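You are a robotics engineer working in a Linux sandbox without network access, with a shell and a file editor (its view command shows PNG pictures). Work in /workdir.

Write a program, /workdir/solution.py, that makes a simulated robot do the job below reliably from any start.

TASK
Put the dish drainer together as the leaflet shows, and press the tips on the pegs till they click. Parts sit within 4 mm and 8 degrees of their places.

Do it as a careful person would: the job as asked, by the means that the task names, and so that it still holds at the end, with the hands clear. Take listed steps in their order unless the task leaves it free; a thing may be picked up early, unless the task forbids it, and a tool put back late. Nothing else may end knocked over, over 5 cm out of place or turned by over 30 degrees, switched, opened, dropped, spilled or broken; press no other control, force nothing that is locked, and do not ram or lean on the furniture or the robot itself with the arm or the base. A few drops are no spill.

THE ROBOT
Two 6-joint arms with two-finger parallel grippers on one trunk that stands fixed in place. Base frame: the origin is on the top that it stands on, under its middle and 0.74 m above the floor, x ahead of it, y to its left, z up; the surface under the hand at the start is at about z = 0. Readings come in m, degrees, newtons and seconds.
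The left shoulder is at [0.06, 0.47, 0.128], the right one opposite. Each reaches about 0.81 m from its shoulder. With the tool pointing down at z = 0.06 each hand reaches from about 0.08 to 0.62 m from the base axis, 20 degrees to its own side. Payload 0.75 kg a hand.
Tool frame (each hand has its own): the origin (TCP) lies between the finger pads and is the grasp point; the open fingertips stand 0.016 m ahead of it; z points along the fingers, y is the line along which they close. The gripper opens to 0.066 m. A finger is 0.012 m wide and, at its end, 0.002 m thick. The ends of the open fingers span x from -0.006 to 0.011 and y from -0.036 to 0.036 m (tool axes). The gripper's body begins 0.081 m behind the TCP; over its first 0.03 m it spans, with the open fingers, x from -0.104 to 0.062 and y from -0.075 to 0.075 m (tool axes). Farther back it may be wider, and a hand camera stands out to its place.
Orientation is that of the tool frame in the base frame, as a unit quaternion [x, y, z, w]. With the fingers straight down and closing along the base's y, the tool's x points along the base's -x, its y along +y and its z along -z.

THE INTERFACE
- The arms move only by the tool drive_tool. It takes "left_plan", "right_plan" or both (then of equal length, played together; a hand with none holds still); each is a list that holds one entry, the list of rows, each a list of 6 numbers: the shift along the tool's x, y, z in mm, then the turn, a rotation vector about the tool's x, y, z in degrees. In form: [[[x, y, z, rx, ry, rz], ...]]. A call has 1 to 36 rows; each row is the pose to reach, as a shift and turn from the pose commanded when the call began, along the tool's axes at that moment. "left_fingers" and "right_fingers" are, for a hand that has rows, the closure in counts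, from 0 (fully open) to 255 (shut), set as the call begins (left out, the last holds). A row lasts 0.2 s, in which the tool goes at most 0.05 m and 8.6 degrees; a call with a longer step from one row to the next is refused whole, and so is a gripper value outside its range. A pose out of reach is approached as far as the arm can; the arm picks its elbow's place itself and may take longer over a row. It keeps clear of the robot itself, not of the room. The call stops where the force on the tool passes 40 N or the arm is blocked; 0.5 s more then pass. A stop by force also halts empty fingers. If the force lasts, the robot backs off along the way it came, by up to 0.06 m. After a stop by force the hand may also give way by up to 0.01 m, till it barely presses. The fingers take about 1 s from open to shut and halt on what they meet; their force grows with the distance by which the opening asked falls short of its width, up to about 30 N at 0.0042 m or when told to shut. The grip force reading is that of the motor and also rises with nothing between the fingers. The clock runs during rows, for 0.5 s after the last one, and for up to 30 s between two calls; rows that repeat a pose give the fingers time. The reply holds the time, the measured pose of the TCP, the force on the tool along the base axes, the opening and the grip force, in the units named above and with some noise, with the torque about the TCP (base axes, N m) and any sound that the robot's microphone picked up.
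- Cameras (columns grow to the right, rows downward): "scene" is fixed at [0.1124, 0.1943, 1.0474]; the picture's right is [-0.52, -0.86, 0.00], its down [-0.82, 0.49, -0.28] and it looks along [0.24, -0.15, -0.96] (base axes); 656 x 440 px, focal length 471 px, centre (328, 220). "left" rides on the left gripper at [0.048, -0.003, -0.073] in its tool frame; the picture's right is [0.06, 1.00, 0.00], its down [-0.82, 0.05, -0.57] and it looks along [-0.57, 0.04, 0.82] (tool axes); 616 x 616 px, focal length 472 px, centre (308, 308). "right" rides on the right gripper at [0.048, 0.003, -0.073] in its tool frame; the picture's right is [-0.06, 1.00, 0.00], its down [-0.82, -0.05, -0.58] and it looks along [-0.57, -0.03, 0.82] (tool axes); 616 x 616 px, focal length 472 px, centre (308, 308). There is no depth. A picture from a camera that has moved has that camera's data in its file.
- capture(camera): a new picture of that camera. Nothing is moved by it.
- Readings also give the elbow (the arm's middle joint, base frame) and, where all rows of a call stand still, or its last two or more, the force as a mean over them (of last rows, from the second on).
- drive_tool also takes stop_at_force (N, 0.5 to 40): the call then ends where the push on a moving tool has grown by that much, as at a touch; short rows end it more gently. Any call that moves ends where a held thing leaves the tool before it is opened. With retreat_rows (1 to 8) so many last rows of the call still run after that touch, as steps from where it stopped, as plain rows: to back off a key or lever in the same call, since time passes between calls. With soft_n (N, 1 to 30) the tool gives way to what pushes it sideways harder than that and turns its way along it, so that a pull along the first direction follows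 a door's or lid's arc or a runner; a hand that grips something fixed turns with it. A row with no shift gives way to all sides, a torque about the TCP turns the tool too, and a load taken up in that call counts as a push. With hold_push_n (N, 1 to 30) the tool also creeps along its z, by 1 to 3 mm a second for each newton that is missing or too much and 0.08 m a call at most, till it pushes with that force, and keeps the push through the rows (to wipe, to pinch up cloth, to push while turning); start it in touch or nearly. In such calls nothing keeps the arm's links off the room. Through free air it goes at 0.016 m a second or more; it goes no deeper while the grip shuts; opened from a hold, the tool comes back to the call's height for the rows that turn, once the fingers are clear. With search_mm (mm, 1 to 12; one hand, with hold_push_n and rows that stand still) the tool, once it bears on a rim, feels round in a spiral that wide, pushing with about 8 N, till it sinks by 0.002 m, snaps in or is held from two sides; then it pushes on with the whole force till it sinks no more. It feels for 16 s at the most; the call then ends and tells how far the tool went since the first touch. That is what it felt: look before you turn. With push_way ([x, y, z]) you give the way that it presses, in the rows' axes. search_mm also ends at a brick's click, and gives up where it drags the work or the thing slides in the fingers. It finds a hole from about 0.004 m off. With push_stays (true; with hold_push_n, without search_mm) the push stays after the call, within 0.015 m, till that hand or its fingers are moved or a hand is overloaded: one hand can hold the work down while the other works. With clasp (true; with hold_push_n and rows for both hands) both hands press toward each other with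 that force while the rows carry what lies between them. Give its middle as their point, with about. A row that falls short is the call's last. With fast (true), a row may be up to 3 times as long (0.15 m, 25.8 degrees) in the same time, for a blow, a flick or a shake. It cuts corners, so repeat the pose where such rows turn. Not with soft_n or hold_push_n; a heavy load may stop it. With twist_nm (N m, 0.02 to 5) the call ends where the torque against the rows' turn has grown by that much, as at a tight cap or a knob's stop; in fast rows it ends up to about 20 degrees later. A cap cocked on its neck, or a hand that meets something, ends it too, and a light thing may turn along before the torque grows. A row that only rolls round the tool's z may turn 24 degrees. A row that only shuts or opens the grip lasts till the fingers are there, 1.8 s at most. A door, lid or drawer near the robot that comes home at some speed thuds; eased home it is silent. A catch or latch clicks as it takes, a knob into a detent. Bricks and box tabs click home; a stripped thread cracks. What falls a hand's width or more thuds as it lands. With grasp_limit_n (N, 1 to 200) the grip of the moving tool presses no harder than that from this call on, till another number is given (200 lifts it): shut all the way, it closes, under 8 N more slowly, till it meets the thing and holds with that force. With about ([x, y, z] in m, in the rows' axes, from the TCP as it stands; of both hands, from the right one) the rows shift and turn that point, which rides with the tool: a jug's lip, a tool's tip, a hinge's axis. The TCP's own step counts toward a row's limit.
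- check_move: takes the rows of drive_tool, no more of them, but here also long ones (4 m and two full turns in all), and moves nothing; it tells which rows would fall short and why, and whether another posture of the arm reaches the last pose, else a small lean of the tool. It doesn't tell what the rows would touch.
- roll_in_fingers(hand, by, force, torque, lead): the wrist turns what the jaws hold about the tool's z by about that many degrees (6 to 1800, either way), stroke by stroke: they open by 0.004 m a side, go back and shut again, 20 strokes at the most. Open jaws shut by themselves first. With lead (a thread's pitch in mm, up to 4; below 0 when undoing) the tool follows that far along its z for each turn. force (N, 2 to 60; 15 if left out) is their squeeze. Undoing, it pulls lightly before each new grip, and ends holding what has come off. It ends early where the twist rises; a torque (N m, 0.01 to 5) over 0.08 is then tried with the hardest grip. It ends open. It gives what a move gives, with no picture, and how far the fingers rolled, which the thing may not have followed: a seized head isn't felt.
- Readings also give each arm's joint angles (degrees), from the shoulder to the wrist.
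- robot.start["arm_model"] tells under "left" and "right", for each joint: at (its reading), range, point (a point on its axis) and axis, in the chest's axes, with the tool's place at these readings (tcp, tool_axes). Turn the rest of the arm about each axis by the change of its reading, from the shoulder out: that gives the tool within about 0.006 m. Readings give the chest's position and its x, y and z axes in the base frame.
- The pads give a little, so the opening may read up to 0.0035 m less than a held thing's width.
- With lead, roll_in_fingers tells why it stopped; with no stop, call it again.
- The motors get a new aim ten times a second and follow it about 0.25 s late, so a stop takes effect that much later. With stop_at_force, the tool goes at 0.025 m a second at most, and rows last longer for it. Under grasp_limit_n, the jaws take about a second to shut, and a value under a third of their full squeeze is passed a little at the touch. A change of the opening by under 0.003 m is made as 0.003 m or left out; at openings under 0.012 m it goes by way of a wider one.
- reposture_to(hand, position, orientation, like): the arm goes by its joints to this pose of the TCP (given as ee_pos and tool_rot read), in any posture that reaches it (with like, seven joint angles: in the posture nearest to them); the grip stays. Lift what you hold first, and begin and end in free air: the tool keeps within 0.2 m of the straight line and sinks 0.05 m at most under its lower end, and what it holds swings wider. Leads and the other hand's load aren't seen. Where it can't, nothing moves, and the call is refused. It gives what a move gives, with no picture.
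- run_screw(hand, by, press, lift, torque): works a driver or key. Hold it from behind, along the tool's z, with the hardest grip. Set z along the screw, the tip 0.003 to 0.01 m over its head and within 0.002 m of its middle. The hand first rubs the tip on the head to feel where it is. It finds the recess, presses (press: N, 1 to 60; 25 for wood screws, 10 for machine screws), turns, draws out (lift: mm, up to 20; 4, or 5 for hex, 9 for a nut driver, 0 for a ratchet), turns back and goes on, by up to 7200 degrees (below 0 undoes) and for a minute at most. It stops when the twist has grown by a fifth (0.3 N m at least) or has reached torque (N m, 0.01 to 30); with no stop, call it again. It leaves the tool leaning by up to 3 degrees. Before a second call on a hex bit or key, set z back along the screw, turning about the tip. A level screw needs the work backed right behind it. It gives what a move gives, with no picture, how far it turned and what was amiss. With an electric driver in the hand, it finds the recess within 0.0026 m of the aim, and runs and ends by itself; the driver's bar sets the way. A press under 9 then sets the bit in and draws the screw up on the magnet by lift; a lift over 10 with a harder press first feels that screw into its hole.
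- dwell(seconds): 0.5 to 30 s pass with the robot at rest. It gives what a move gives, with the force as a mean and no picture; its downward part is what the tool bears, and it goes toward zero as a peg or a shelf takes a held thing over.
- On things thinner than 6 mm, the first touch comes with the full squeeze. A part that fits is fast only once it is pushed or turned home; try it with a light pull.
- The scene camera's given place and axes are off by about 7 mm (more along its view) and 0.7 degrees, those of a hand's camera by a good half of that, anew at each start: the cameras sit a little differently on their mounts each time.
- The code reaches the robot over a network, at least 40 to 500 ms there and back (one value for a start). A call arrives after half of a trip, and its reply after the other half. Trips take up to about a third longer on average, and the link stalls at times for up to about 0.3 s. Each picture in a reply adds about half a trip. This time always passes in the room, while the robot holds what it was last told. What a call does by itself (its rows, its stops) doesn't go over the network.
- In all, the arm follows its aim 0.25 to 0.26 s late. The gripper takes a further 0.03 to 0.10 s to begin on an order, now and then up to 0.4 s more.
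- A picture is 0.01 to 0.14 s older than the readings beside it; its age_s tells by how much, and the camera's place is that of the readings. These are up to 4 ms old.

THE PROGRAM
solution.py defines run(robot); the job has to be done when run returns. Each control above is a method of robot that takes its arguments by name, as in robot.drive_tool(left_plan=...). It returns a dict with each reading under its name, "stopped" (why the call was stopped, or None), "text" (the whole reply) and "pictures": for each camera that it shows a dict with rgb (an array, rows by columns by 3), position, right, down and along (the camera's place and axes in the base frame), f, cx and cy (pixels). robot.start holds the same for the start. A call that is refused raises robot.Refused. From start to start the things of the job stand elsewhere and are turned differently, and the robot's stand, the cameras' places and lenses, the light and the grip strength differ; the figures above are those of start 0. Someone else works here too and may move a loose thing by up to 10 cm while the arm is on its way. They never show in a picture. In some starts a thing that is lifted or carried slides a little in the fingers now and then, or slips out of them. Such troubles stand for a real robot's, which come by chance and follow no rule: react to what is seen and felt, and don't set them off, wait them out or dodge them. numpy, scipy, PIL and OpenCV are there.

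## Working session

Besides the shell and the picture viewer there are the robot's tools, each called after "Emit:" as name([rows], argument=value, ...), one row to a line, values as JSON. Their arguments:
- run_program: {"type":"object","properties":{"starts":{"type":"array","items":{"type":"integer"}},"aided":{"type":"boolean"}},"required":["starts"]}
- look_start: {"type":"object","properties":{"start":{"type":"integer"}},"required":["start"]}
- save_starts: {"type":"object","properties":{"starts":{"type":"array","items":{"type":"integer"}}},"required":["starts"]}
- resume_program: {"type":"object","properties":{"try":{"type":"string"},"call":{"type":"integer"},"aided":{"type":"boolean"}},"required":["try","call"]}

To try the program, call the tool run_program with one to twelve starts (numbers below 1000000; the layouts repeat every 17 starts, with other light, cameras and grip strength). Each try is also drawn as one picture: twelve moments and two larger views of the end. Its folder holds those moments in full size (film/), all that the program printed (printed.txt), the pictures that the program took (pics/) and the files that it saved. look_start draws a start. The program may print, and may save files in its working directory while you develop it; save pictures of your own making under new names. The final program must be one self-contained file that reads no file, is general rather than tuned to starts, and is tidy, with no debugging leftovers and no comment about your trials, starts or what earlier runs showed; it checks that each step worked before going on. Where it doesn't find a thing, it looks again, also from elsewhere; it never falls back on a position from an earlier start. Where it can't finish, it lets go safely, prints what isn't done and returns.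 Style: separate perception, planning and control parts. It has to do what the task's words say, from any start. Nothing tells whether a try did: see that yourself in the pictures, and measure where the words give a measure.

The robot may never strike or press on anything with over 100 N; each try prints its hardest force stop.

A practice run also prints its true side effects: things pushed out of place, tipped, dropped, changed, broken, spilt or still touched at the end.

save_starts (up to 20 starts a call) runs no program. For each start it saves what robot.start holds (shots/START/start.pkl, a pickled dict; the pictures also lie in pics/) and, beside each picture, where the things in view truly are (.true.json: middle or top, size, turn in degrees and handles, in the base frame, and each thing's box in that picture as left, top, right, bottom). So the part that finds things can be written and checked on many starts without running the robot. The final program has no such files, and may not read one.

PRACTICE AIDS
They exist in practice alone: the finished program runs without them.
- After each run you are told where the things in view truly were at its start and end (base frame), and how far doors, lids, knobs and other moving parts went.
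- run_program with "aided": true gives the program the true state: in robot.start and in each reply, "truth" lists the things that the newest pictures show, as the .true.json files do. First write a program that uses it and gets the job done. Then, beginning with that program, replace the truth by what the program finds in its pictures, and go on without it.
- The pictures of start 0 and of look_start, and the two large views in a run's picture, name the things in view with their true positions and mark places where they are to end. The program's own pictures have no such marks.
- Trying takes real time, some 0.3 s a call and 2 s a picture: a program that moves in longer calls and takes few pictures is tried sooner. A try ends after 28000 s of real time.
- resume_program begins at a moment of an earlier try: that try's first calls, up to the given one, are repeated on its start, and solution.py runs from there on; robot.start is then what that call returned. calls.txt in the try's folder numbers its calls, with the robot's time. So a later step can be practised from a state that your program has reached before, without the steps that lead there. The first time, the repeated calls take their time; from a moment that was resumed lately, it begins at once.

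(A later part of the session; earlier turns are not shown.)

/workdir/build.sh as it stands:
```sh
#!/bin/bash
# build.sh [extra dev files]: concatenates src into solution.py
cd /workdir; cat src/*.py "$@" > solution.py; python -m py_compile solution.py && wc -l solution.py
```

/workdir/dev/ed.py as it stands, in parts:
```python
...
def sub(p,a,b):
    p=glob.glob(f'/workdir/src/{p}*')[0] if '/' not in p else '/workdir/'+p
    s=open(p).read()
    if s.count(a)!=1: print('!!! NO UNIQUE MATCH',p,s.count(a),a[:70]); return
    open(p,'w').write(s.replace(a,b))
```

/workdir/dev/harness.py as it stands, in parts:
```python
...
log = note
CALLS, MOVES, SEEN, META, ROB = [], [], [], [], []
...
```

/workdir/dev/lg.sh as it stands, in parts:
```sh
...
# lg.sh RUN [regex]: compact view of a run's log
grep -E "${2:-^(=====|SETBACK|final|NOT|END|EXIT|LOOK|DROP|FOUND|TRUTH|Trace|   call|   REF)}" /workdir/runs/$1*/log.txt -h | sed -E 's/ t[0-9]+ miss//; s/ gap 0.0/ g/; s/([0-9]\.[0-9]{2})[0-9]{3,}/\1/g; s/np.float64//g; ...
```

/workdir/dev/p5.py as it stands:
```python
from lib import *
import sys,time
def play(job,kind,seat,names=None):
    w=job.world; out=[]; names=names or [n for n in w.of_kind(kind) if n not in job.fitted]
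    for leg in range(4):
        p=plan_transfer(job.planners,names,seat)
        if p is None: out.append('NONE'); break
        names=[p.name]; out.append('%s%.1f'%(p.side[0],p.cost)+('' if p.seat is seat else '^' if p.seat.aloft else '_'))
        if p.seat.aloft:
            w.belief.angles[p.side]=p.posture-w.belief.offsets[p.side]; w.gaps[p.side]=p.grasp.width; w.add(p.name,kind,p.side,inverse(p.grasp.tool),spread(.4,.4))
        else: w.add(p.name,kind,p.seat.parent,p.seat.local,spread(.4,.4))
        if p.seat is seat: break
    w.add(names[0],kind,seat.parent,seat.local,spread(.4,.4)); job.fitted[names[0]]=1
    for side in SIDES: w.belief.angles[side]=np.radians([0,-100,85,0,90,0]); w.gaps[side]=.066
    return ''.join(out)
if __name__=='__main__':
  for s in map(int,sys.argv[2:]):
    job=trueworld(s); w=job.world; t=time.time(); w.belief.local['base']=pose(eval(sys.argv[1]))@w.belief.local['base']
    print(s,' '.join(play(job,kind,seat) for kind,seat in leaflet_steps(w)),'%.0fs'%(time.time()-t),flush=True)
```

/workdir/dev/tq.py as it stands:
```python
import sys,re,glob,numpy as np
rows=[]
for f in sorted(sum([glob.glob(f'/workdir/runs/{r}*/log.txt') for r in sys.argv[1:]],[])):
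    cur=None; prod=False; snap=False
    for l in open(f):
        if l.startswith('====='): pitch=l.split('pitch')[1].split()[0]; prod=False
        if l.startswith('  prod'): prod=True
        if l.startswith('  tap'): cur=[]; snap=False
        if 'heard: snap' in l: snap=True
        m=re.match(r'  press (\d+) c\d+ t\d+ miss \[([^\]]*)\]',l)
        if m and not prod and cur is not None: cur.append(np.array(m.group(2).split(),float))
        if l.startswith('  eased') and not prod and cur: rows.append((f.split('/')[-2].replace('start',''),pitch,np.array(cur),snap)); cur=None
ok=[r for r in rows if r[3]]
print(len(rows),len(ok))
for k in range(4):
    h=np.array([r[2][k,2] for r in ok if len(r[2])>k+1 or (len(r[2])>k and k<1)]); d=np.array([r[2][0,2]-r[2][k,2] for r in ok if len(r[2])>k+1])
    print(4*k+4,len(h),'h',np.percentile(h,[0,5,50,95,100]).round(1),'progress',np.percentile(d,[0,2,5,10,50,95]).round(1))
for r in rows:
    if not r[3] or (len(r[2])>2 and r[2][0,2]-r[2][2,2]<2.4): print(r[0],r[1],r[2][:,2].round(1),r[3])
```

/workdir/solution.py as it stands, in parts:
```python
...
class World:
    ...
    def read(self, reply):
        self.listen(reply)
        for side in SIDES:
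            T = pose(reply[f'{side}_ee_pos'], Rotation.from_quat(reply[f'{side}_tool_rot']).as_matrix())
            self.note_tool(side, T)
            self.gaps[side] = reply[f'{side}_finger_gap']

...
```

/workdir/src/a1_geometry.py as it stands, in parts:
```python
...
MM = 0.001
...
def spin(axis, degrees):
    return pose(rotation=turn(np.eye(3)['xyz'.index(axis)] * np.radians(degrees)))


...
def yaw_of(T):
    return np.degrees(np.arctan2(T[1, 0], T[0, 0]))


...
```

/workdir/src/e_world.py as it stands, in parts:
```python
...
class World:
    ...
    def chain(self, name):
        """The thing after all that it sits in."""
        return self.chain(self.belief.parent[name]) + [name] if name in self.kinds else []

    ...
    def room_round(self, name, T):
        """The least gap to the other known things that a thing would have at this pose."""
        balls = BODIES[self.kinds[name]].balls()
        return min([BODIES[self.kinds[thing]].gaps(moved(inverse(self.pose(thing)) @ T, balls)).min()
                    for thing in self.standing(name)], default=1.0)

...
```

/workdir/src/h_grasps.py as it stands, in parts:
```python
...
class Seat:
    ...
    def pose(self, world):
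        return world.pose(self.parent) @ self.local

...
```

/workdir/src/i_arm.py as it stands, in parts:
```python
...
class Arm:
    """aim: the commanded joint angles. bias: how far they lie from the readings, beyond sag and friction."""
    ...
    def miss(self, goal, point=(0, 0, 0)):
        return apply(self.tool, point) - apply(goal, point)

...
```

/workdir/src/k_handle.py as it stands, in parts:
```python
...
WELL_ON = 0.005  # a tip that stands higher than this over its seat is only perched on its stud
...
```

```bash
cd /workdir; ls runs | tail -30 | tr '\n' ' '
```

```text
032_start36 032_start37 032_start41 032_start42 032_start43 032_start44 032_start45 032_start46 032_start47 032_start48 032_start49 032_start50 033_start44 034_start44 035_start1700 035_start1701 035_start1703 035_start1707 036_start51 036_start52 036_start53 036_start54 036_start55 036_start56 036_start57 036_start58 036_start59 036_start60 036_start61 036_start62 # Notes (dev only)
```

```bash
cd /workdir/dev; python tq.py 028 029 030 031 032 036 2>&1 | tail -50
```

```text
109 104
4 104 h [3.8 5.1 6.3 7.6 7.9] progress [0. 0. 0. 0. 0. 0.]
8 104 h [2.  2.6 4.  5.2 6. ] progress [0.6 1.4 1.6 1.8 2.5 3.5]
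12 93 h [-0.1  1.2  2.8  3.6  4.1] progress [2.2 2.6 2.9 3.1 3.8 5.3]
16 55 h [0.1 0.8 2.2 2.8 3.1] progress [2.9 3.2 3.4 3.7 4.3 5.5]
029_37 0 [7.3 7.  6.9 6.8 6.4 5.4] False
032_47 0 [6.6 6.5 5.6] False
032_50 10 [7.3 7.  6.6] False
036_54 0 [7.6 7.5 6.  3.2 1.1 0.8] False
036_54 0 [17.] False
036_56 0 [ 6.   4.3  3.8  3.1 -1.8] True
```

```bash
cd /workdir; grep -h "SETBACK" runs/0{2[6-9],3[0-46]}*/log.txt | sed -E 's/SETBACK [0-9]+ //; s/[0-9]//g' | sort | uniq -c | sort -rn; grep -h "^FOUND \[(" runs/0{2[6-9],3[0-46]}*/log.txt | cut -c1-100 | sed -E "s/FOUND \[\('([a-z ]+).*/\1/" | sort | uniq -c; ls -d runs/0{2[6-9],3[0-46]}* | wc -l
```

```text
     13 the hoop  isn't where it was
     12 no hand can bring the tip to its place
     10 no hand can bring the divider to its place
      9 no hand can bring the cup to its place
      8 the tip  doesn't click
      6 the tip  isn't where it was
      5 no hand can bring the peg to its place
      4 there is no free way to the hoop 
      3 there is no place to set the hoop  down
      3 the hoop  has left the fingers
      3 the hoop  has been shifted
      3 the cup isn't where it was
      3 no hand can bring the low hoop to its place
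      2 the tip  has left the fingers
      2 the right arm stopped: out of reach
      2 the divider has left the fingers
      1 the tip  can't be seated as it lies in the fingers
      1 the right arm stopped: stopped in row  (right hand): the force on the tool passed its limit at  N (the readings are from after the stop); the commanded pose is now the measured one
      1 the peg  has left the fingers
      1 the left arm stopped: stopped in row  (left hand): the held thing left the tool; the commanded pose is now the measured one
      2 cup
      2 divider
      5 hoop 
      2 peg 
      8 tip 
49
```

```bash
cd /workdir; n=$(grep -n "press 12.*6.03" runs/036_start54/log.txt | cut -d: -f1); sed -n "$((n-12)),$((n+110))p" runs/036_start54/log.txt | sed -E 's/ t[0-9]+ miss//; s/ gap 0.0/ g/; s/([0-9]\.[0-9]{2})[0-9]{3,}/\1/g; s/np.float64//g; s/  +/ /g; s/\[ /[/g; s/ \]/]/g' | grep -v "pic .* base" | cut -c1-150
```

```text
 rel sd [0.77 0.29 0.65] {'base': [0.53, None], 'peg 1': [0.50, 0.71], 'tip 2': [0.52, 0.61]}
 pic 114 left peg score 0.52 seen 272 share 0.81 strain 1.2 [-0.17 -0.03 -0.04] [-0.48 0.37 -0.]
 pic 114 left tip score 0.54 seen 128 share 0.77 strain 0.9 [-0.02 -0.16 -0.45] [0.34 -0.89 -0.01]
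 pic 115 right peg score 0.53 seen 360 share 0.57 strain 5.8 [-0.03 1.32 -0.17] [0.36 -0.17 -0.01]
 pic 115 right tip score 0.54 seen 262 share 0.57 strain 11.2 [0.95 0.28 0.72] [-0.47 0.28 -0.01]
 rel sd [0.34 0.18 0.62] {'base': [0.54, None], 'peg 1': [0.52, 0.52], 'tip 2': [0.54, 0.53]}
 over c358 [0.55 0.02 3.11] [0.2 -0.3 -0.] F [10.2, 14.6, 2.3] g187
 tap c359 [-0.42 0.56 -2.27] [0.2 0.2 0.] F [-2.9, -5.3, 2.7] g187
 press 4 c360 [-0.52 0.47 7.63] [0.2 0.2 0.] F [-2.8, -5.1, 2.1] g187
 press 8 c361 [-0.64 0.23 7.54] [0.1 0.2 0.] F [-0.7, -1.1, 8.1] g187
 press 12 c362 [0.73 -0.14 6.03] [-0. -0.2 0.] F [2.3, 4.4, 13.6] g187
 press 16 c363 [0.1 -0.82 3.17] [-0.3 0.1 0.] F [0.7, 0.8, 17.4] g187
 press 20 c364 [0.5 1.29 1.11] [0.3 -0.1 0.] F [4.6, 7.6, 22.2] g185
 press 24 c365 [0.4 1.49 0.81] [0.3 -0.1 0.] F [4.5, 6.7, 28.0] g185
 eased c366 [0.64 1.07 1.41] [0.2 -0.2 0.] F [0.4, 0.6, 0.7] g185
 pic 116 left peg score 0.82 seen 140 share 0.42 strain 3.0 [-0.12 0.09 0.01] [0.53 0.83 0.]
 pic 116 left tip score 0.33 seen 117 share 0.72 strain 1.8 [-1.15 -0.8 -0.62] [-0.01 0.05 -0.02]
 pic 116 left tip score 0.42 seen 105 share 0.67 strain 0.2 [-0.65 -1.04 -1.17] [-0.23 -0.9 -0.]
 pic 117 right peg score 0.90 seen 183 share 0.30 strain 4.8 [-0.63 -1.22 0.11] [0.17 -0.21 -0.03]
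 pic 117 right tip score 0.26 seen 280 share 0.60 strain 9.6 [-1.47 0.02 -0.6] [-0.48 0.02 0.01]
 pic 117 right tip score 0.38 seen 268 share 0.65 strain 5.9 [5.79 -2.38 -6.52] [-6.66 -10.18 0.05]
 pic 118 left peg score 0.63 seen 301 share 0.58 strain 0.3 [-0.07 0.05 0.04] [0.14 -0.04 -0.]
 pic 118 left tip score 0.14 seen 134 share 0.63 strain 0.9 [-0.44 0.11 0.77] [0.22 -0.2 0.]
 pic 118 left tip score 0.33 seen 125 share 0.61 strain 0.5 [0.95 0.4 2.3] [1.15 -3.53 -0.04]
 pic 119 right peg score 0.87 seen 166 share 0.27 strain 5.7 [-0.67 -0.95 0.18] [-0.1 0.08 -0.01]
 pic 119 right tip score 0.26 seen 280 share 0.60 strain 6.4 [-0.59 -0.05 -0.37] [-0.58 0.19 0.]
 pic 119 right tip score 0.38 seen 308 share 0.73 strain 6.0 [6.87 -2.44 -6.74] [-7.12 -10.09 -0.06]
 rel sd [0.92 0.56 0.82] {'base': [0.54, None, 0.47, None], 'peg 1': [0.81, 0.90, 0.63, 0.87], 'tip 2': [0.33, 0.25, 0.0, 0.25]}
 seen c371 [-4.4 3.34 1.77] [-0.3 -0.4 0.2] F [0.4, 0.6, 0.7] g185
 pic 120 left peg score 0.37 seen 440 share 0.87 strain 3.8 [-0.14 0.16 -0.] [1.06 0.59 -0.]
 pic 120 left peg score 0.39 seen 438 share 0.86 strain 0.9 [-0.2 0.36 0.01] [1.57 0.2 0.02]
 pic 120 left tip score 0.28 seen 141 share 0.64 strain 1.7 [0.53 0.04 1.43] [0.21 -0.29 0.01]
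 pic 120 left tip score 0.32 seen 153 share 0.72 strain 1.4 [1.78 1.53 2.24] [2.49 -6.39 -0.13]
 pic 121 right peg score 0.62 seen 247 share 0.41 strain 2.3 [-0.88 -0.3 0.04] [0.03 -0.05 -0.04]
 pic 121 right tip score 0.27 seen 268 share 0.60 strain 5.0 [-1.25 0.11 -0.15] [-1.19 -0.11 0.01]
 pic 121 right tip score 0.37 seen 255 share 0.63 strain 6.5 [1.35 -0.76 2.02] [-4.39 -12.84 0.13]
 pic 122 left peg score 0.32 seen 459 share 0.87 strain 2.1 [-0.21 0.03 0.06] [0.09 -0.08 -0.02]
 pic 122 left peg score 0.35 seen 455 share 0.85 strain 2.1 [-0.45 0.07 0.05] [0.31 -0. -0.01]
 pic 122 left tip score 0.22 seen 210 share 0.97 strain 0.9 [0.04 0.5 0.22] [1.14 -0.35 0.04]
 pic 122 left tip score 0.46 seen 184 share 0.91 strain 2.6 [4.94 -0.12 0.03] [-0.67 -6.57 -0.13]
 pic 123 right peg score 0.51 seen 355 share 0.56 strain 0.8 [-0.19 -0.14 0.05] [-0.04 0.12 0.01]
 pic 123 right tip score 0.56 seen 264 share 0.69 strain 19.7 [2.6 0.25 1.43] [0.65 -17.63 -0.01]
 pic 123 right tip score 0.59 seen 272 share 0.70 strain 7.8 [2.51 0.63 2.5] [1.85 -18.56 -0.02]
 rel sd [0.56 0.42 0.43] {'base': [0.48, None, 0.51, None], 'peg 1': [0.37, 0.61, 0.32, 0.51], 'tip 2': [0.28, 0.26, 0.45, 0.55]}
 pic 124 left peg score 0.21 seen 301 share 0.76 strain 0.9 [-0.01 0.03 0.01] [0.25 0.46 0.01]
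 pic 124 left peg score 0.38 seen 308 share 0.77 strain 9.9 [0.84 0.13 0.05] [2.92 -2.53 0.]
 pic 124 left tip score 0.57 seen 168 share 0.85 strain 0.7 [0.68 0.25 0.05] [0.97 -1.28 -0.]
 pic 125 right tip score 0.63 seen 280 share 0.73 strain 3.3 [-0. -0.13 0.32] [-0.38 0.38 0.]
 pic 126 left peg score 0.09 seen 308 share 0.87 strain 0.2 [0.06 0.03 0.] [-0.08 0.02 -0.]
 pic 126 left peg score 0.22 seen 323 share 0.92 strain 3.6 [0.19 -0.44 0.01] [-3.32 0.41 0.]
 pic 126 left tip score 0.65 seen 110 share 0.55 strain 0.8 [-0.01 -0.04 0.17] [0.18 -0.31 -0.02]
 pic 127 right tip score 0.62 seen 272 share 0.72 strain 3.4 [-0.19 0.01 0.28] [0.01 0.09 0.]
 rel sd [1.11 0.61 0.31] {'base': [0.46, 0.56, 0.46, 0.54], 'peg 1': [0.37, None, 0.0, None], 'tip 2': [0.57, 0.63, 0.65, 0.62]}
 call 392 drive_tool None ['heard: snap']
 over c393 [-0. 2.01 7.92] [1. -0.2 -0.1] F [-1.5, -1.9, 12.8] g185
 tap c394 [1.13 3.01 7.77] [1.6 -0.8 -0.] F [0.7, -0.1, 17.6] g185
 press 4 c395 [0.6 -1.33 16.96] [0.1 -0.4 -0.] F [-0.5, -1.5, 13.2] g185
 eased c396 [1.35 -1.41 17.14] [0.1 -0.6 -0.1] F [4.6, 3.0, 8.7] g185
 call 397 drive_tool None ['heard: thud']
 wiped c398 [-0.18 -2.75 -18.21] [-1.1 0.4 0.1] F [2.5, 1.1, 3.2] g285
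 pic 128 right tip score 0.04 seen 448 share 1.00 strain 5.6 [1.76 -0.77 -0.07] [1.33 2.02 0.02]
 pic 128 right tip score 0.04 seen 448 share 1.00 strain 4.6 [1.52 -0.66 -0.06] [1.65 2.61 0.03]
 wiped c401 [1.84 -2.25 -17.81] [-1.1 -0.4 -0.2] F [7.4, 6.8, 1.7] g285
 pic 129 right tip score 0.04 seen 448 share 1.00 strain 3.3 [0.97 -0.65 -0.03] [1.78 0.82 -0.]
 pic 129 right tip score 0.04 seen 456 share 1.00 strain 2.6 [0.44 -0.5 -0.01] [2.65 0.13 0.]
 wiped c404 [1.4 -3.13 -20.1] [-1.1 -0.4 0.] F [6.2, 4.8, 3.0] g285
 pic 130 right tip score 0.06 seen 456 share 1.00 strain 6.0 [0.08 -0.59 0.01] [2.75 -0.67 -0.]
 pic 130 right tip score 0.06 seen 458 share 1.00 strain 3.7 [0.07 -0.46 0.01] [3.13 -0.74 -0.]
CHECKPOINT 407 real 808 sim 763
 pic 131 scene leaflet score 0.47 seen 1252 share 0.40 strain 1.8 [-3.82 -2.35 -0.75] [0.02 0.09 0.77]
 pic 131 scene hoop holder score 0.54 seen 750 share 0.98 strain 1.6 [0.02 2.89 -0.8] [0.05 0.04 0.52]
 pic 131 scene peg holder score 0.60 seen 590 share 0.64 strain 2.7 [-4.49 1.06 -0.51] [-0. 0.05 0.73]
 pic 131 scene tip score 0.61 seen 72 share 1.00 strain 2.4 [3.39 4.12 -0.18] [0.06 -0.09 0.25]
===== tip 3 right to peg 2 pitch 0 cost 2.6
 pic 132 right tip score 0.55 seen 427 share 1.00 strain 0.0 [-0.34 -0.46 -0.06] [0.01 0.01 -0.]
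 at c416 [-0.6 -1.51 -1.92] [-0.6 0.1 0.4] F [1.9, -0.6, 2.5] g375
 closed c419 [-0.1 0.59 0.03] [-0.3 -0.2 0.5] F [2.7, 0.7, 0.6] g17
 pic 133 left peg score 0.48 seen 400 share 0.88 strain 1.3 [-0.11 -0. -0.04] [0.22 0.2 0.01]
 pic 133 left tip score 0.49 seen 129 share 0.65 strain 0.5 [0.35 0.53 -0.45] [-0.06 0.89 -0.01]
 pic 134 right peg score 0.61 seen 489 share 0.85 strain 1.1 [0.15 -0.01 0.] [-0.14 -0.04 -0.03]
 pic 134 right tip score 0.67 seen 270 share 0.57 strain 3.6 [-0.43 -0.49 -0.14] [-0.36 -0.31 -0.02]
 rel sd [0.23 0.15 0.28] {'base': [0.50, 0.58], 'peg 2': [0.47, 0.60], 'tip 3': [0.48, 0.67]}
 pic 135 left peg score 0.46 seen 400 share 0.88 strain 1.3 [-0.09 0.01 -0.03] [0.21 0.14 0.01]
 pic 135 left tip score 0.45 seen 125 share 0.65 strain 0.1 [-0.1 0.14 0.02] [-0.04 0.42 -0.]
 pic 136 right peg score 0.75 seen 330 share 0.52 strain 1.6 [0.15 0.02 -0.01] [-0.19 -0.15 -0.03]
 pic 136 right tip score 0.62 seen 262 share 0.57 strain 0.2 [-0.07 -0.07 -0.03] [-0.2 -0.36 -0.]
 rel sd [0.21 0.16 0.28] {'base': [0.51, 0.60], 'peg 2': [0.46, 0.75], 'tip 3': [0.45, 0.61]}
 over c436 [-0.23 -0.03 2.5] [0.1 -0.1 0.] F [6.4, 12.2, 1.8] g187
 tap c437 [0.36 -0.28 -2.08] [-0.1 -0. 0.] F [0.1, 1.4, 4.0] g187
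 press 4 c438 [0.29 -0.41 6.14] [-0.2 -0.1 0.] F [2.6, 3.9, 5.0] g187
 press 8 c439 [0.31 -0.66 3.96] [-0.3 0.1 0.] F [1.4, 1.2, 9.1] g187
 press 12 c440 [0.4 -1. -0.11] [-0.5 0.1 -0.] F [1.7, 2.1, 12.3] g187
 call 441 drive_tool None ['heard: snap']
 press 16 c441 [0.84 -0.07 -2.43] [-0.4 0. -0.1] F [3.6, 5.0, 19.3] g187
 eased c442 [0.64 -0.47 -2.13] [-0.4 0. -0.] F [0.5, 0.5, 0.2] g187
 wiped c444 [-0.4 -0.46 -8.] [-0.1 0.1 0.] F [0.0, 0.7, 4.2] g288
 pic 137 right peg score 0.40 seen 207 share 0.35 strain 9.6 [-0.03 -0.17 -0.] [0.03 0.01 0.02]
 pic 137 right peg score 0.89 seen 204 share 0.36 strain 3.6 [0.14 -0.77 0.01] [0.06 -0.28 0.]
 pic 137 right tip score 0.51 seen 462 share 1.00 strain 1.4 [-0.57 0.19 -0.17] [-0.08 0.71 -0.]
CHECKPOINT 447 real 885 sim 831
```

```bash
cd /workdir; cat src/f_search.py src/g_planner.py
```

```text
# ======================================================================================
# Perception 4: searching a picture for things whose place isn't known.
# ======================================================================================

WORK_AREA = np.array([[0.02, -0.66], [0.78, 0.62]])
HINT_SCORE = 0.32
GRAIN = {'leaflet': 0.014, 'base': 0.011, 'hoop holder': 0.008, 'peg holder': 0.008, 'cup': 0.0045,
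         'tall hoop': 0.005, 'low hoop': 0.005, 'divider': 0.006, 'peg': 0.004, 'tip': 0.004}


class Rest:
    """A way for a thing to rest on a level face, and the yaws (degrees) that then look different."""

    def __init__(self, kind, tilt=np.eye(4), yaws=(0, 360)):
        shape = SHAPES[kind]
        self.kind, self.pose = kind, raised(tilt, -apply(tilt, shape.vertices)[:, 2].min())
        self.middle = apply(self.pose, shape.middle)
        self.yaw_step = 1.3 * GRAIN[kind] / shape.reach * (yaws[1] > yaws[0])
        self.yaws = np.arange(*np.radians(yaws), self.yaw_step) if self.yaw_step else np.zeros(1)

    def at(self, places, yaws):
        """Poses with the middle at each of the places, for each of the yaws."""
        T = np.repeat(about(2, yaws) @ pose(-self.middle) @ self.pose, len(places), 0)
        T[:, :3, 3] += np.tile(places, (len(yaws), 1))
        return T

    def behind(self, T, eye):
        """The resting pose that looks from the eye as the pose T does."""
        ray = apply(T, SHAPES[self.kind].middle) - eye
        place = eye + ray * (self.middle[2] - eye[2]) / ray[2]
        return self.at([place], np.radians([yaw_of(T @ inverse(self.pose))]))[0]


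# The first of each kind's rests is the one that it has if nothing has upset it.
RESTS = {
    'leaflet': [Rest('leaflet', yaws=(-135, -45))], 'base': [Rest('base')],
    'hoop holder': [Rest('hoop holder', yaws=(0, 180))], 'peg holder': [Rest('peg holder')],
    'cup': [Rest('cup', yaws=(0, 180)), Rest('cup', spin('y', 90)), Rest('cup', spin('x', 90)),
            Rest('cup', spin('x', 180), (0, 180))],
    'tip': [Rest('tip', yaws=(0, 0)), Rest('tip', spin('y', 90)), Rest('tip', spin('y', 180), (0, 0))],
    'tall hoop': [Rest('tall hoop', spin('y', 90))], 'low hoop': [Rest('low hoop', spin('y', 90))],
    'peg': [Rest('peg', spin('y', 90.7))], 'divider': [Rest('divider', spin('x', 90))],
}
# A part that has fallen may also lean on something.
LEANS = {kind: [Rest(kind, spin(axis, degrees)) for degrees in (12, 38, 64, 116, 142, 168)]
         for kind, axis in (('tall hoop', 'y'), ('low hoop', 'y'), ('peg', 'y'), ('divider', 'x'))}


def grid_over(area, step, z):
    x, y = np.meshgrid(*[np.arange(low, high, step) for low, high in area.T])
    return np.c_[x.ravel(), y.ravel(), np.full(x.size, z)]


def area_round(places, margin):
    return np.clip([np.min(places, 0)[:2] - margin, np.max(places, 0)[:2] + margin], *WORK_AREA)


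def in_plain_view(world, shot, points):
    Q = apply(inverse(world.pose('picture')), points)
    shown = shot.shows(Q)
    for shape, M in world.covers_in(shot):
        shown[shown] = ~shape.hides(M, Q[shown])
    return shown


def sweep(world, shot, rest, places, most):
    """The likeliest poses of a thing that rests in a given way, with its middle at one of the places."""
    shape, back, grain = SHAPES[rest.kind], inverse(world.pose('picture')), GRAIN[rest.kind]
    sectors = np.array_split(rest.yaws, int(np.ceil(np.ptp(rest.yaws) / 0.5)) or 1)
    tiles = np.unique(np.floor(unit(apply(back, places))[:, :2] / 0.25), axis=0, return_inverse=True)[1].ravel()
    merits, poses = [np.zeros(0)], [np.zeros((0, 4, 4))]
    for near in (places[tiles == tile] for tile in np.unique(tiles)):
        for sector in sectors:
            M = back @ rest.at(near.mean(0, keepdims=True), sector.mean(keepdims=True))[0]
            edges = Edges(shot, shape, M, most=70, whole=True)
            if len(edges) >= 6:
                T = rest.at(near, sector)
                merit = edges.scan(back @ T, max(1.3, grain * shot.f / apply(M, shape.middle)[2]))
                best = np.argsort(-merit)[:60]
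                merits.append(merit[best])
                poses.append(T[best])
    merits, poses, chosen = np.concatenate(merits), np.concatenate(poses), []
    corners = poses[:, :3, :3] @ shape.vertices[::len(shape.vertices) // 8].T + poses[:, :3, 3:]
    while len(chosen) < most and len(merits) and np.isfinite(merits.max()):
        best = merits.argmax()
        chosen.append(poses[best])
        merits[np.linalg.norm(corners - corners[best], axis=1).max(1) < 4 * grain] = -np.inf
    return chosen


def levels_under(world, places):
    """About how high a fallen part would lie at each of the places."""
    inside = [(np.abs(apply(inverse(world.pose(name)), places)[:, :2]) < BODIES[name].high[:2]).all(1)
              for name in ('base', 'hoop holder', 'peg holder') if name in world.known()]
    return np.where(np.any(inside, 0), 0.022, 0.0)


def doubt_about_middle(kind, T, shift_mm, turn_degrees):
    """The covariance of a pose from its standard deviations along the room's axes."""
    carry = np.r_[1, 1, 1, freedom(kind)][:, None] * adjoint(pose(SHAPES[kind].middle, T[:3, :3].T))
    return carry @ spread(shift_mm, turn_degrees) @ carry.T


def sightings(world, shot, rest, area, fallen):
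    """(match, pose in the room) for the likeliest places of a thing in a picture."""
    shape, grain, camera = SHAPES[rest.kind], GRAIN[rest.kind], world.pose('picture')
    back = inverse(camera)
    places = grid_over(area, 1.3 * grain, rest.middle[2])
    places[:, 2] += fallen * levels_under(world, places)
    places = places[shot.frames(apply(back, places)) if shape.reach > 0.15 else in_plain_view(world, shot, places)]
    if not len(places):
        return []
    doubt = np.sqrt(np.diag(world.belief.expect(None, 'picture')[1]))
    tilt, depth = np.degrees(doubt[3:].max()) + 7 * fallen, doubt[:3].max() / MM + 6 * fallen
    near = (grain / MM * 0.8, grain / MM * 0.8, depth + 0.3), (tilt, tilt, np.degrees(0.6 * rest.yaw_step) + 0.01)
    covers, found = world.covers_in(shot), []
    for T in sweep(world, shot, rest, places, 5 if fallen else 8):
        match = locate(shot, shape, back @ T, doubt_about_middle(rest.kind, T, *near), covers, 1)
        found.append((match, camera @ match.M if fallen else rest.behind(camera @ match.M, camera[:3, 3])))
    return found


def spot(world, shot, name, area, ruled_out=()):
    """Searches a picture for a lost thing, and puts it where it is likeliest. True if there is such a place."""
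    kind, fallen = world.kinds[name], name in world.haunts
    world.hinted.pop(name, None)
    rests = RESTS[kind][:1]
    if fallen:
        shot, rests = world.unexplained(shot, name), RESTS[kind] + LEANS.get(kind, []) * (shot.camera in SIDES)
    found = [sighting for rest in rests for sighting in sightings(world, shot, rest, area, fallen)]
    for match, T in sorted(found, key=lambda item: -item[0].evidence):
        if match.score < HINT_SCORE or match.share < 0.35 or world.room_round(name, T) < (-0.012 if fallen else -0.005):
            continue
        if any(kind == wrong and np.linalg.norm(apply(T, SHAPES[kind].middle) - place) < 0.02 for wrong, place in ruled_out):
            continue
        if not fallen and name in world.last_seen and T[:3, 0] @ world.last_seen[name][:3, 0] < 0:
            T = T @ spin('z', 180)
        doubt = flat_spread(15, 0 if kind in ROUND else 5) + spread(2, 0.5) * (kind == 'leaflet')
        world.add(name, kind, None, T, doubt_about_middle(kind, T, 10, (8, 8, 5)) if fallen else doubt)
        world.hinted[name] = 0.0
        return True
    return False


# ======================================================================================
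# Planning 1: room for the arm, routes through free air and places to look from.
# ======================================================================================

PALM_BALLS, FOREARM_BALLS, ELBOW_BALLS = PALM.balls(), FOREARM.balls(), Prism((-90, -42, -32), (30, 42, 72)).balls()
JOINT_REACH = np.array([0.55, 0.55, 0.5, 0.3, 0.3, 0.11])  # metres that the hand goes for each radian, at most
FREE_AIR = 0.025
SIGHT = 0.55  # how far a hand's camera makes out the small parts
ROUTE_MARGINS = ((FREE_AIR, 0.15), (0.02, 0.05), (0.012, 0.02))  # the gap to keep, and how fast it grows from a way's ends
PARKING = np.radians([(waist, *fold, 0) for fold in ((-100, 85, 0, 90), (-133, 120, 0, 62)) for waist in (0, -15, 25, 50)])
UNSEEN = {'leaflet': UNSEEN_LEAFLET, **dict.fromkeys(('base', 'hoop holder', 'peg holder', 'cup'), UNSEEN_PARTS)}


def hand_body(gap):
    y = gap / 2 / MM
    return Body(Prism((-8, -y - 10, -10), (16, y + 10, 16)), Prism((-21, -y - 29, -74), (29, y + 29, -10)))


def stride(a, b):
    return np.linalg.norm((b - a) * JOINT_REACH, axis=-1)


class Planner:
    """mishaps: the postures in which the part under way has met with a setback."""

    def __init__(self, world, side):
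        self.world, self.side, self.linkage = world, side, world.linkages[side]
        self.random, self.mishaps = np.random.default_rng(SIDES.index(side)), []

    def room(self, q):
        return self.linkage.room(q - self.world.belief.offsets[self.side])

    def obstacles(self, without=None):
        """Bodies with their poses: the room, where lost things may stand, and the things that no hand holds."""
        world = self.world
        unseen = {UNSEEN[world.kinds[name]] for name in world.lost if world.kinds[name] in UNSEEN}
        return [(body, np.eye(4)) for body in (BEYOND_TABLE, *unseen)] + [
            (BODIES[world.kinds[name]], world.pose(name)) for name in world.standing(without)]

    def other_arm_at(self, q):
        world, side = self.world, other(self.side)
        return world.arm_bodies(side, q) + [(hand_body(world.gaps[side]), world.linkages[side].tool(q))]

    def other_arm(self):
        """The other arm with its hand and load, as it stands and in the postures that it has claimed."""
        world, side = self.world, other(self.side)
        bodies, load = [], world.load(side)
        for q in [world.belief.joints(side), *world.claims[side]]:
            bodies += self.other_arm_at(q)
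            if load:
                bodies.append((BODIES[world.kinds[load]], world.linkages[side].tool(q) @ world.belief.local[load]))
        return bodies

    def load_balls(self):
        name = self.world.load(self.side)
        if name is None:
            return np.zeros((0, 4))
        body = BODIES[self.world.kinds[name]]
        return moved(self.world.belief.local[name], Prism(body.low / MM, body.high / MM).balls(0.005))

    def clearance(self, q, obstacles, gap=None, load=np.zeros((0, 4)), robot=()):
        """The least gap between this arm and anything else, for each row of joint angles.

        The robot's own parts count as nearer than they are, since it keeps its distance from itself."""
        frames = self.linkage.frames(q)
        tool = frames[-1] @ Linkage.FLANGE
        fingers = finger_balls(self.world.gaps[self.side] if gap is None else gap)
        bulk = moved(tool, np.vstack([PALM_BALLS, fingers[::9], load]))
        balls = np.concatenate([moved(tool, np.vstack([fingers, PALM_BALLS + [0, 0, 0, 0.004], load])),
                                moved(frames[2], FOREARM_BALLS), moved(frames[1], ELBOW_BALLS)], 1)
        least = (balls[..., 2] - balls[..., 3]).min(1)
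        for body, T in obstacles:
            least = np.minimum(least, body.gaps(moved(inverse(T), balls)).min(1))
        for body, T in robot:
            least = np.minimum(least, body.gaps(moved(inverse(T), balls), 0.09).min(1) - 0.02)
        for body, T in self.world.fixed_bodies():
            least = np.minimum(least, body.gaps(moved(inverse(T), bulk), 0.09).min(1) - 0.02)
        least = np.minimum(least, UPPER_ARM.gaps(moved(np.linalg.inv(frames[1]), bulk), 0.11).min(1) - 0.04)
        far_from_wrist = np.linalg.norm(bulk[0, :, :3] - frames[2][0, :3, 3], axis=1) > 0.095
        folded = FOREARM.gaps(moved(np.linalg.inv(frames[2]), bulk[:, far_from_wrist])).min(1)
        return np.minimum(least, np.where(folded < 0.008, folded - 0.008, 1.0))

    def route(self, goal, heed_other=True):
        """Corners of a way by the joints from where the arm is to the goal, or None."""
        start = self.world.belief.joints(self.side)
        obstacles, load, robot = self.obstacles(), self.load_balls(), self.other_arm() if heed_other else ()
        ends = self.clearance(np.array([start, goal]), obstacles, None, load, robot)
        if ends[1] < -0.008:
            return None

        def is_free(corners, air, slope):
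            legs = [np.linspace(a, b, int(stride(a, b) / 0.014) + 2) for a, b in zip(corners, corners[1:])]
            q = np.vstack(legs)
            gone = np.r_[0, np.cumsum(stride(q[:-1], q[1:]))]
            needed = np.minimum(air, np.minimum(ends[0] + slope * gone, ends[1] + slope * (gone[-1] - gone))) - 0.002
            return self.room(q).min() >= min(0, self.room(q[[0, -1]]).min()) and all(
                (self.clearance(q[k::4], obstacles, None, load, robot) > needed[k::4]).all() for k in range(min(4, len(q))))

        def lifted(q, degrees):
            return q - np.radians([0, degrees, 0, 0, 0, 0])

        def higher(q, height):
            p = self.linkage.solve(raised(self.linkage.tool(q), height))
            return p if self.room(p) > 0 and np.abs(p - q).max() < 1 else lifted(q, np.degrees(height / 0.55))
        heights = (0, 0.04, 0.09, 0.16)
        ways = [[start] + [higher(start, a)] * (a > 0) + [higher(goal, b)] * (b > 0) + [goal]
                for a in heights for b in heights]
        ways.sort(key=lambda way: sum(map(stride, way, way[1:])))
        for _ in range(90):
            a, b = higher(start, self.random.uniform(0, 0.2)), higher(goal, self.random.uniform(0, 0.2))
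            detour = a + (b - a) * self.random.uniform(0, 1, 6) + self.random.normal([0, -0.35, 0.2, 0, 0, 0], 0.3)
            if self.room(detour) > 2:
                ways.append([start, a, detour, b, goal])
        return next((way[1:] for margins in ROUTE_MARGINS for way in ways if is_free(way, *margins)), None)

    def parkings(self):
        """Postures out of the other arm's way."""
        return self.free_postures(PARKING * [1 if self.side == 'left' else -1, 1, 1, 1, 1, 1], len(PARKING), False)

    def parkings_that_show(self, cells, worth):
        """The same, those first that hide the least from the scene camera."""
        back = inverse(self.world.pose('scene camera'))
        Q, postures = apply(back, cells), self.parkings()
        hidden = [np.any([ROBOT_SHAPES[body].hides(back @ T, Q) for body, T in self.world.arm_bodies(self.side, q)], 0)
                  for q in postures]
        travel = stride(self.world.belief.joints(self.side), postures)
        return postures[np.argsort(hidden @ worth / worth.sum() + 0.03 * travel)]

    def cameras(self, q):
        return self.linkage.tool(q) @ self.world.belief.local[f'{self.side} camera']

    def view_postures(self, target, distances, elevations, count=2500):
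        """Joint angles from which the camera has a point in the clear upper part of its picture, the nearest first."""
        azimuth, roll = self.random.uniform(-np.pi, np.pi, (2, count))
        elevation = np.radians(self.random.uniform(*elevations, count))
        aim = about(2, azimuth) @ about(1, np.pi / 2 + elevation) @ about(2, roll)
        aim[:, :3, 3] = target - aim[:, :3, 2] * self.random.uniform(*distances, (count, 1))
        pitch = -9 if self.world.gaps[self.side] > 0.05 else -21
        tool = aim @ spin('x', pitch) @ inverse(self.world.belief.local[f'{self.side} camera'])
        q, here = self.linkage.solve(tool), self.world.belief.joints(self.side)
        elsewhere = np.linalg.norm(aim[:, :3, 3] - self.cameras(here)[:3, 3], axis=1) > 0.08
        q = q[elsewhere & (self.room(q) > 5)]
        return q[np.argsort(stride(here, q))]

    def free_postures(self, q, most, heed_other):
        """Of many postures, the first ones that stand in free air."""
        obstacles, robot, free = self.obstacles(), self.other_arm() if heed_other else (), np.zeros((0, 6))
        for k in range(0, len(q), 80):
            batch = q[k:k + 80]
            free = np.r_[free, batch[self.clearance(batch, obstacles, None, self.load_balls(), robot) > FREE_AIR + 0.005]]
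            if len(free) >= most:
                break
        return free[:most]

    def views_over(self, cells, worth, heed_other):
        """Postures for overlooking the table, those first that show the most of what is worth seeing."""
        targets = cells[self.random.choice(len(cells), 1500, p=worth ** 2 / (worth @ worth))]
        q = self.view_postures(targets, (0.26, 0.4), (45, 88), len(targets))
        lens, gains = self.world.lens(self.side), []
        for camera in self.cameras(q):
            Q = apply(inverse(camera), cells)
            gains.append(worth @ (lens.shows(Q) * np.clip((SIGHT - np.linalg.norm(Q, axis=1)) / 0.15, 0, 1)))
        return self.free_postures(q[np.argsort(gains)[::-1]], 4, heed_other)

    def views_of(self, name, doubt, heed_other, distances=(0.17, 0.3), elevations=(25, 75)):
        """Postures for measuring a thing whose pose has this covariance, the most telling first."""
        world, side = self.world, self.side
        shape, T, lens = SHAPES[world.kinds[name]], world.pose(name), world.lens(side)
        q = self.free_postures(self.view_postures(apply(T, shape.middle), distances, elevations), 60, heed_other)
        here, covers, rated = world.belief.joints(side), world.covers(side, name), []
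        for posture in [*q[:8], *q[8::5]]:
            back = inverse(self.cameras(posture))
            lens.up = back[:3, 2]
            edges = Edges(lens, shape, back @ T, [(cover, back @ place) for cover, place in covers], 120)
            if len(edges) >= 8:
                J = edges.linear(back @ T)[2]
                left = np.linalg.inv(np.linalg.inv(doubt) + J.T @ (J * edges.length[:, None]) / EDGE_RUN)
                error = np.sqrt(np.diag(left) @ np.r_[1, 1, 0.3, np.full(3, 0.04 ** 2)])
                rated.append((np.log(error) + 0.5 * stride(here, posture), posture))
        return [posture for _, posture in sorted(rated, key=lambda item: item[0])]
```

```bash
cd /workdir; cat dev/p9.py; cat dev/ed.py
```

```text
# p9.py kind n : plans for parts lying at random
from p5 import *
def scene(s,kind,rng):
    job=trueworld(s); w=job.world; steps=leaflet_steps(w)
    k=rng.choice([i for i,(kk,_) in enumerate(steps) if kk==kind])
    for kk,seat in steps[:k]:
        n=[n for n in w.of_kind(kk) if n not in job.fitted][0]; w.add(n,kk,seat.parent,seat.local,spread(.4,.4)); job.fitted[n]=1
    name=[n for n in w.of_kind(kind) if n not in job.fitted][0]; seat=steps[k][1]
    a,b=w.pose(name)[:3,3],seat.pose(w)[:3,3]
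    while True:
        p=a+(b-a)*rng.uniform(0,1)+rng.normal(0,.05,3); rests=RESTS[kind]; rest=rests[rng.integers(len(rests))] if kind!='tip' else rests[rng.choice(3,p=[.15,.7,.15])]
        on=(np.abs(apply(inverse(w.pose('base')),p)[:2])<[.155,.1]).all()
        T=rest.at([(p[0],p[1],rest.middle[2]+(.014 if on else 0))],rng.uniform(0,6.28,1))[0]
        if on and kind not in('tip',) and w.room_round(name,T)<-.003: T=raised(T,.02); on=2
        if w.room_round(name,T)>-.003 and p[0]>.08: break
    w.add(name,kind,None,T@motion(np.r_[0,0,0,rng.normal(0,.015,3)]),spread(.4,.4)); w.ground(name); w.haunts[name]=[]
    return job,name,seat,int(on)
if __name__=='__main__':
  for kind in sys.argv[2:]:
    res=[]; t=time.time()
    for i in range(int(sys.argv[1])):
        rng=np.random.default_rng(i); job,name,seat,on=scene(i%17,kind,rng); lean=lean_of(job.world.pose(name))
        out=play(job,kind,seat,[name]); res.append((on,'NONE' not in out and out[-1] not in '^_',i,out,lean))
    print(kind,'%.0fs'%(time.time()-t),{on:'%d/%d'%(sum(r[1] for r in res if r[0]==on),sum(r[0]==on for r in res)) for on in (0,1,2)},'fails',' '.join('%d%s:%s'%(r[2],'tbs'[r[0]],r[3].replace('NONE','')) for r in res if not r[1]),flush=True)
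import glob
def sub(p,a,b):
    p=glob.glob(f'/workdir/src/{p}*')[0] if '/' not in p else '/workdir/'+p
    s=open(p).read()
    if s.count(a)!=1: print('!!! NO UNIQUE MATCH',p,s.count(a),a[:70]); return
    open(p,'w').write(s.replace(a,b))
```

```bash
cd /workdir; cp -r src old/c10a; cat > final.sh <<'EOF'
#!/bin/bash
# final.sh: builds the clean solution.py from src
cd /workdir; python - <<'PY'
import glob,re
t=''.join(open(f).read() for f in sorted(glob.glob('src/*.py')))
t=re.sub(r"\n *if 'low hoop' not in self.world.kinds.values\(\):  # dev\n    ( *self.insist)",r"\n\1",t)
t=''.join(l for l in t.splitlines(True) if not l.rstrip().endswith('# dev'))
open('solution.py','w').write(t)
PY
python -m py_compile solution.py && wc -l solution.py
EOF
chmod +x final.sh; ./final.sh; grep -n "show(\|note(\|MOVES\|checkpoint\|ROB\[" solution.py; sed -n 1,60p solution.py; cd dev; cat p5.py
```

```text
2578 solution.py
1432:    def parkings_that_show(self, cells, worth):
1925:            self.park(side, self.arms[side].planner.parkings_that_show(CELLS, worth))
import copy
from functools import lru_cache

import numpy as np
import cv2
from scipy.spatial.transform import Rotation

MM = 0.001
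UP = np.array([0.0, 0.0, 1.0])


class Failed(Exception):
    """A step didn't work out. The message says what was seen or felt; suspect: a thing to look at again."""

    def __init__(self, message, suspect=None):
        super().__init__(message)
        self.suspect = suspect


class Missing(Failed):
    def __init__(self, name):
        super().__init__(f"the {name} isn't where it was", name)


# ======================================================================================
# Geometry: poses are 4 x 4 matrices; small motions are (shift, rotation vector).
# ======================================================================================

def pose(position=(0, 0, 0), rotation=None):
    T = np.eye(4)
    T[:3, 3] = position
    if rotation is not None:
        T[:3, :3] = rotation
    return T


def turn(vector):
    return cv2.Rodrigues(np.asarray(vector, float))[0]


def turn_vector(R):
    return Rotation.from_matrix(R[..., :3, :3]).as_rotvec()


def from_axes(axes):
    return Rotation.from_matrix(np.array(axes, float).T).as_matrix()


def spin(axis, degrees):
    return pose(rotation=turn(np.eye(3)['xyz'.index(axis)] * np.radians(degrees)))


def upright(x, y, yaw=0.0, z=0.0):
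    return pose((x, y, z)) @ spin('z', yaw)


def yaw_of(T):
    return np.degrees(np.arctan2(T[1, 0], T[0, 0]))


from lib import *
import sys,time
def play(job,kind,seat,names=None):
    w=job.world; out=[]; names=names or [n for n in w.of_kind(kind) if n not in job.fitted]
    for leg in range(4):
        p=plan_transfer(job.planners,names,seat)
        if p is None: out.append('NONE'); break
        names=[p.name]; out.append('%s%.1f'%(p.side[0],p.cost)+('' if p.seat is seat else '^' if p.seat.aloft else '_'))
        if p.seat.aloft:
            w.belief.angles[p.side]=p.posture-w.belief.offsets[p.side]; w.gaps[p.side]=p.grasp.width; w.add(p.name,kind,p.side,inverse(p.grasp.tool),spread(.4,.4))
        else: w.add(p.name,kind,p.seat.parent,p.seat.local,spread(.4,.4))
        if p.seat is seat: break
    w.add(names[0],kind,seat.parent,seat.local,spread(.4,.4)); job.fitted[names[0]]=1
    for side in SIDES: w.belief.angles[side]=np.radians([0,-100,85,0,90,0]); w.gaps[side]=.066
    return ''.join(out)
if __name__=='__main__':
  for s in map(int,sys.argv[2:]):
    job=trueworld(s); w=job.world; t=time.time(); w.belief.local['base']=pose(eval(sys.argv[1]))@w.belief.local['base']
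    print(s,' '.join(play(job,kind,seat) for kind,seat in leaflet_steps(w)),'%.0fs'%(time.time()-t),flush=True)
```

```bash
cd /workdir; grep -c "  prod" runs/0{2[6-9],3[0-46]}*/log.txt | grep -v ":0"; grep -l "doesn't click" runs/0{2[6-9],3[0-46]}*/log.txt; for r in $(grep -l "  prod" runs/03[0-6]*/log.txt); do echo $r; grep -A12 "  prod" $r | grep -E "prod|press|snap" | cut -c1-70 | head -12; done
```

```text
runs/027_start28/log.txt:1
runs/029_start37/log.txt:29
runs/029_start37/log.txt
```

```bash
cd /workdir/dev; PYTHONPATH=. python - <<'EOF'
from ed import sub
sub('k_', """            caught = force >= 12 and miss[2] > np.clip(heights[0] - 0.0015, WELL_ON - MM, self.seat.depth - 0.002)
""", """            due = np.clip(heights[0] - (force - 6) * 0.3 * MM, WELL_ON - MM, self.seat.depth - 0.002)
            caught = self.prodded is None and force >= 8 and miss[2] > due
""")
EOF
cat > shift.py <<'EOF'

# ---------------------------------------------------------------- dev: the belief of a big thing is shifted, as if it had been moved
RNG2 = np.random.default_rng()
SHIFTS = {'base': int(RNG2.integers(1, 12)), 'hoop holder': int(RNG2.integers(0, 4)), 'peg holder': int(RNG2.integers(5, 9))}
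_travel = Arm.travel
JOB = []
def travel(self, corners):
    _travel(self, corners)
    w, job = self.world, JOB[0]
    if not job.errand: return
    for name, step in list(SHIFTS.items()):
        root = w.chain(job.errand.seat.parent)[:1] if job.errand.is_loaded else w.chain(job.errand.name)[:1]
        if len(job.fitted) >= step and root == [name]:
            del SHIFTS[name]
            T = w.belief.local[name]
            for _ in range(300):
                a, r = RNG2.uniform(0, 6.28), RNG2.uniform(0.03, 0.1)
                new = pose((r * np.cos(a), r * np.sin(a), 0)) @ T @ spin('z', RNG2.normal(0, 8))
                if w.room_round(name, new) > 0.0: break
            w.belief.local[name] = new
            log('DROP shift', name, 'call', ROB[0].n, ((new - T)[:3, 3] * 1000).round(), round(yaw_of(new) - yaw_of(T)))
Arm.travel = travel
_make_job = make_job
def make_job(robot):
    JOB[:] = [_make_job(robot)]
    return JOB[0]
EOF
cd ..; ./build.sh dev/harness.py dev/shift.py
```

```text
2726 solution.py
```

```bash
cd /workdir/dev; cat > shift.py <<'EOF'

# ---------------------------------------------------------------- dev: the belief of a big thing is shifted, as if it had been moved
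RNG2 = np.random.default_rng()
SHIFTS = [('base', int(RNG2.integers(0, 5))), ('base', int(RNG2.integers(6, 12))), ('hoop holder', int(RNG2.integers(0, 4))), ('peg holder', int(RNG2.integers(5, 9)))]
JOB = []
_plan_transfer = plan_transfer
def plan_transfer(planners, names, seat):
    job = JOB[0]; w = job.world
    for name, step in list(SHIFTS):
        if len(job.fitted) == step and not job.errand:
            SHIFTS.remove((name, step))
            T = w.belief.local[name]
            for _ in range(300):
                a, r = RNG2.uniform(0, 6.28), RNG2.uniform(0.03, 0.1)
                new = pose((r * np.cos(a), r * np.sin(a), 0)) @ T @ spin('z', RNG2.normal(0, 8))
                if w.room_round(name, new) > -0.002: break
            else: continue
            w.belief.local[name] = new
            log('DROP shift', name, 'call', ROB[0].n, ((new - T)[:3, 3] * 1000).round(), round(yaw_of(new) - yaw_of(T)))
    return _plan_transfer(planners, names, seat)
_make_job = make_job
def make_job(robot):
    JOB[:] = [_make_job(robot)]
    return JOB[0]
EOF
cd ..; ./build.sh dev/harness.py dev/shift.py
```

```text
2724 solution.py
```

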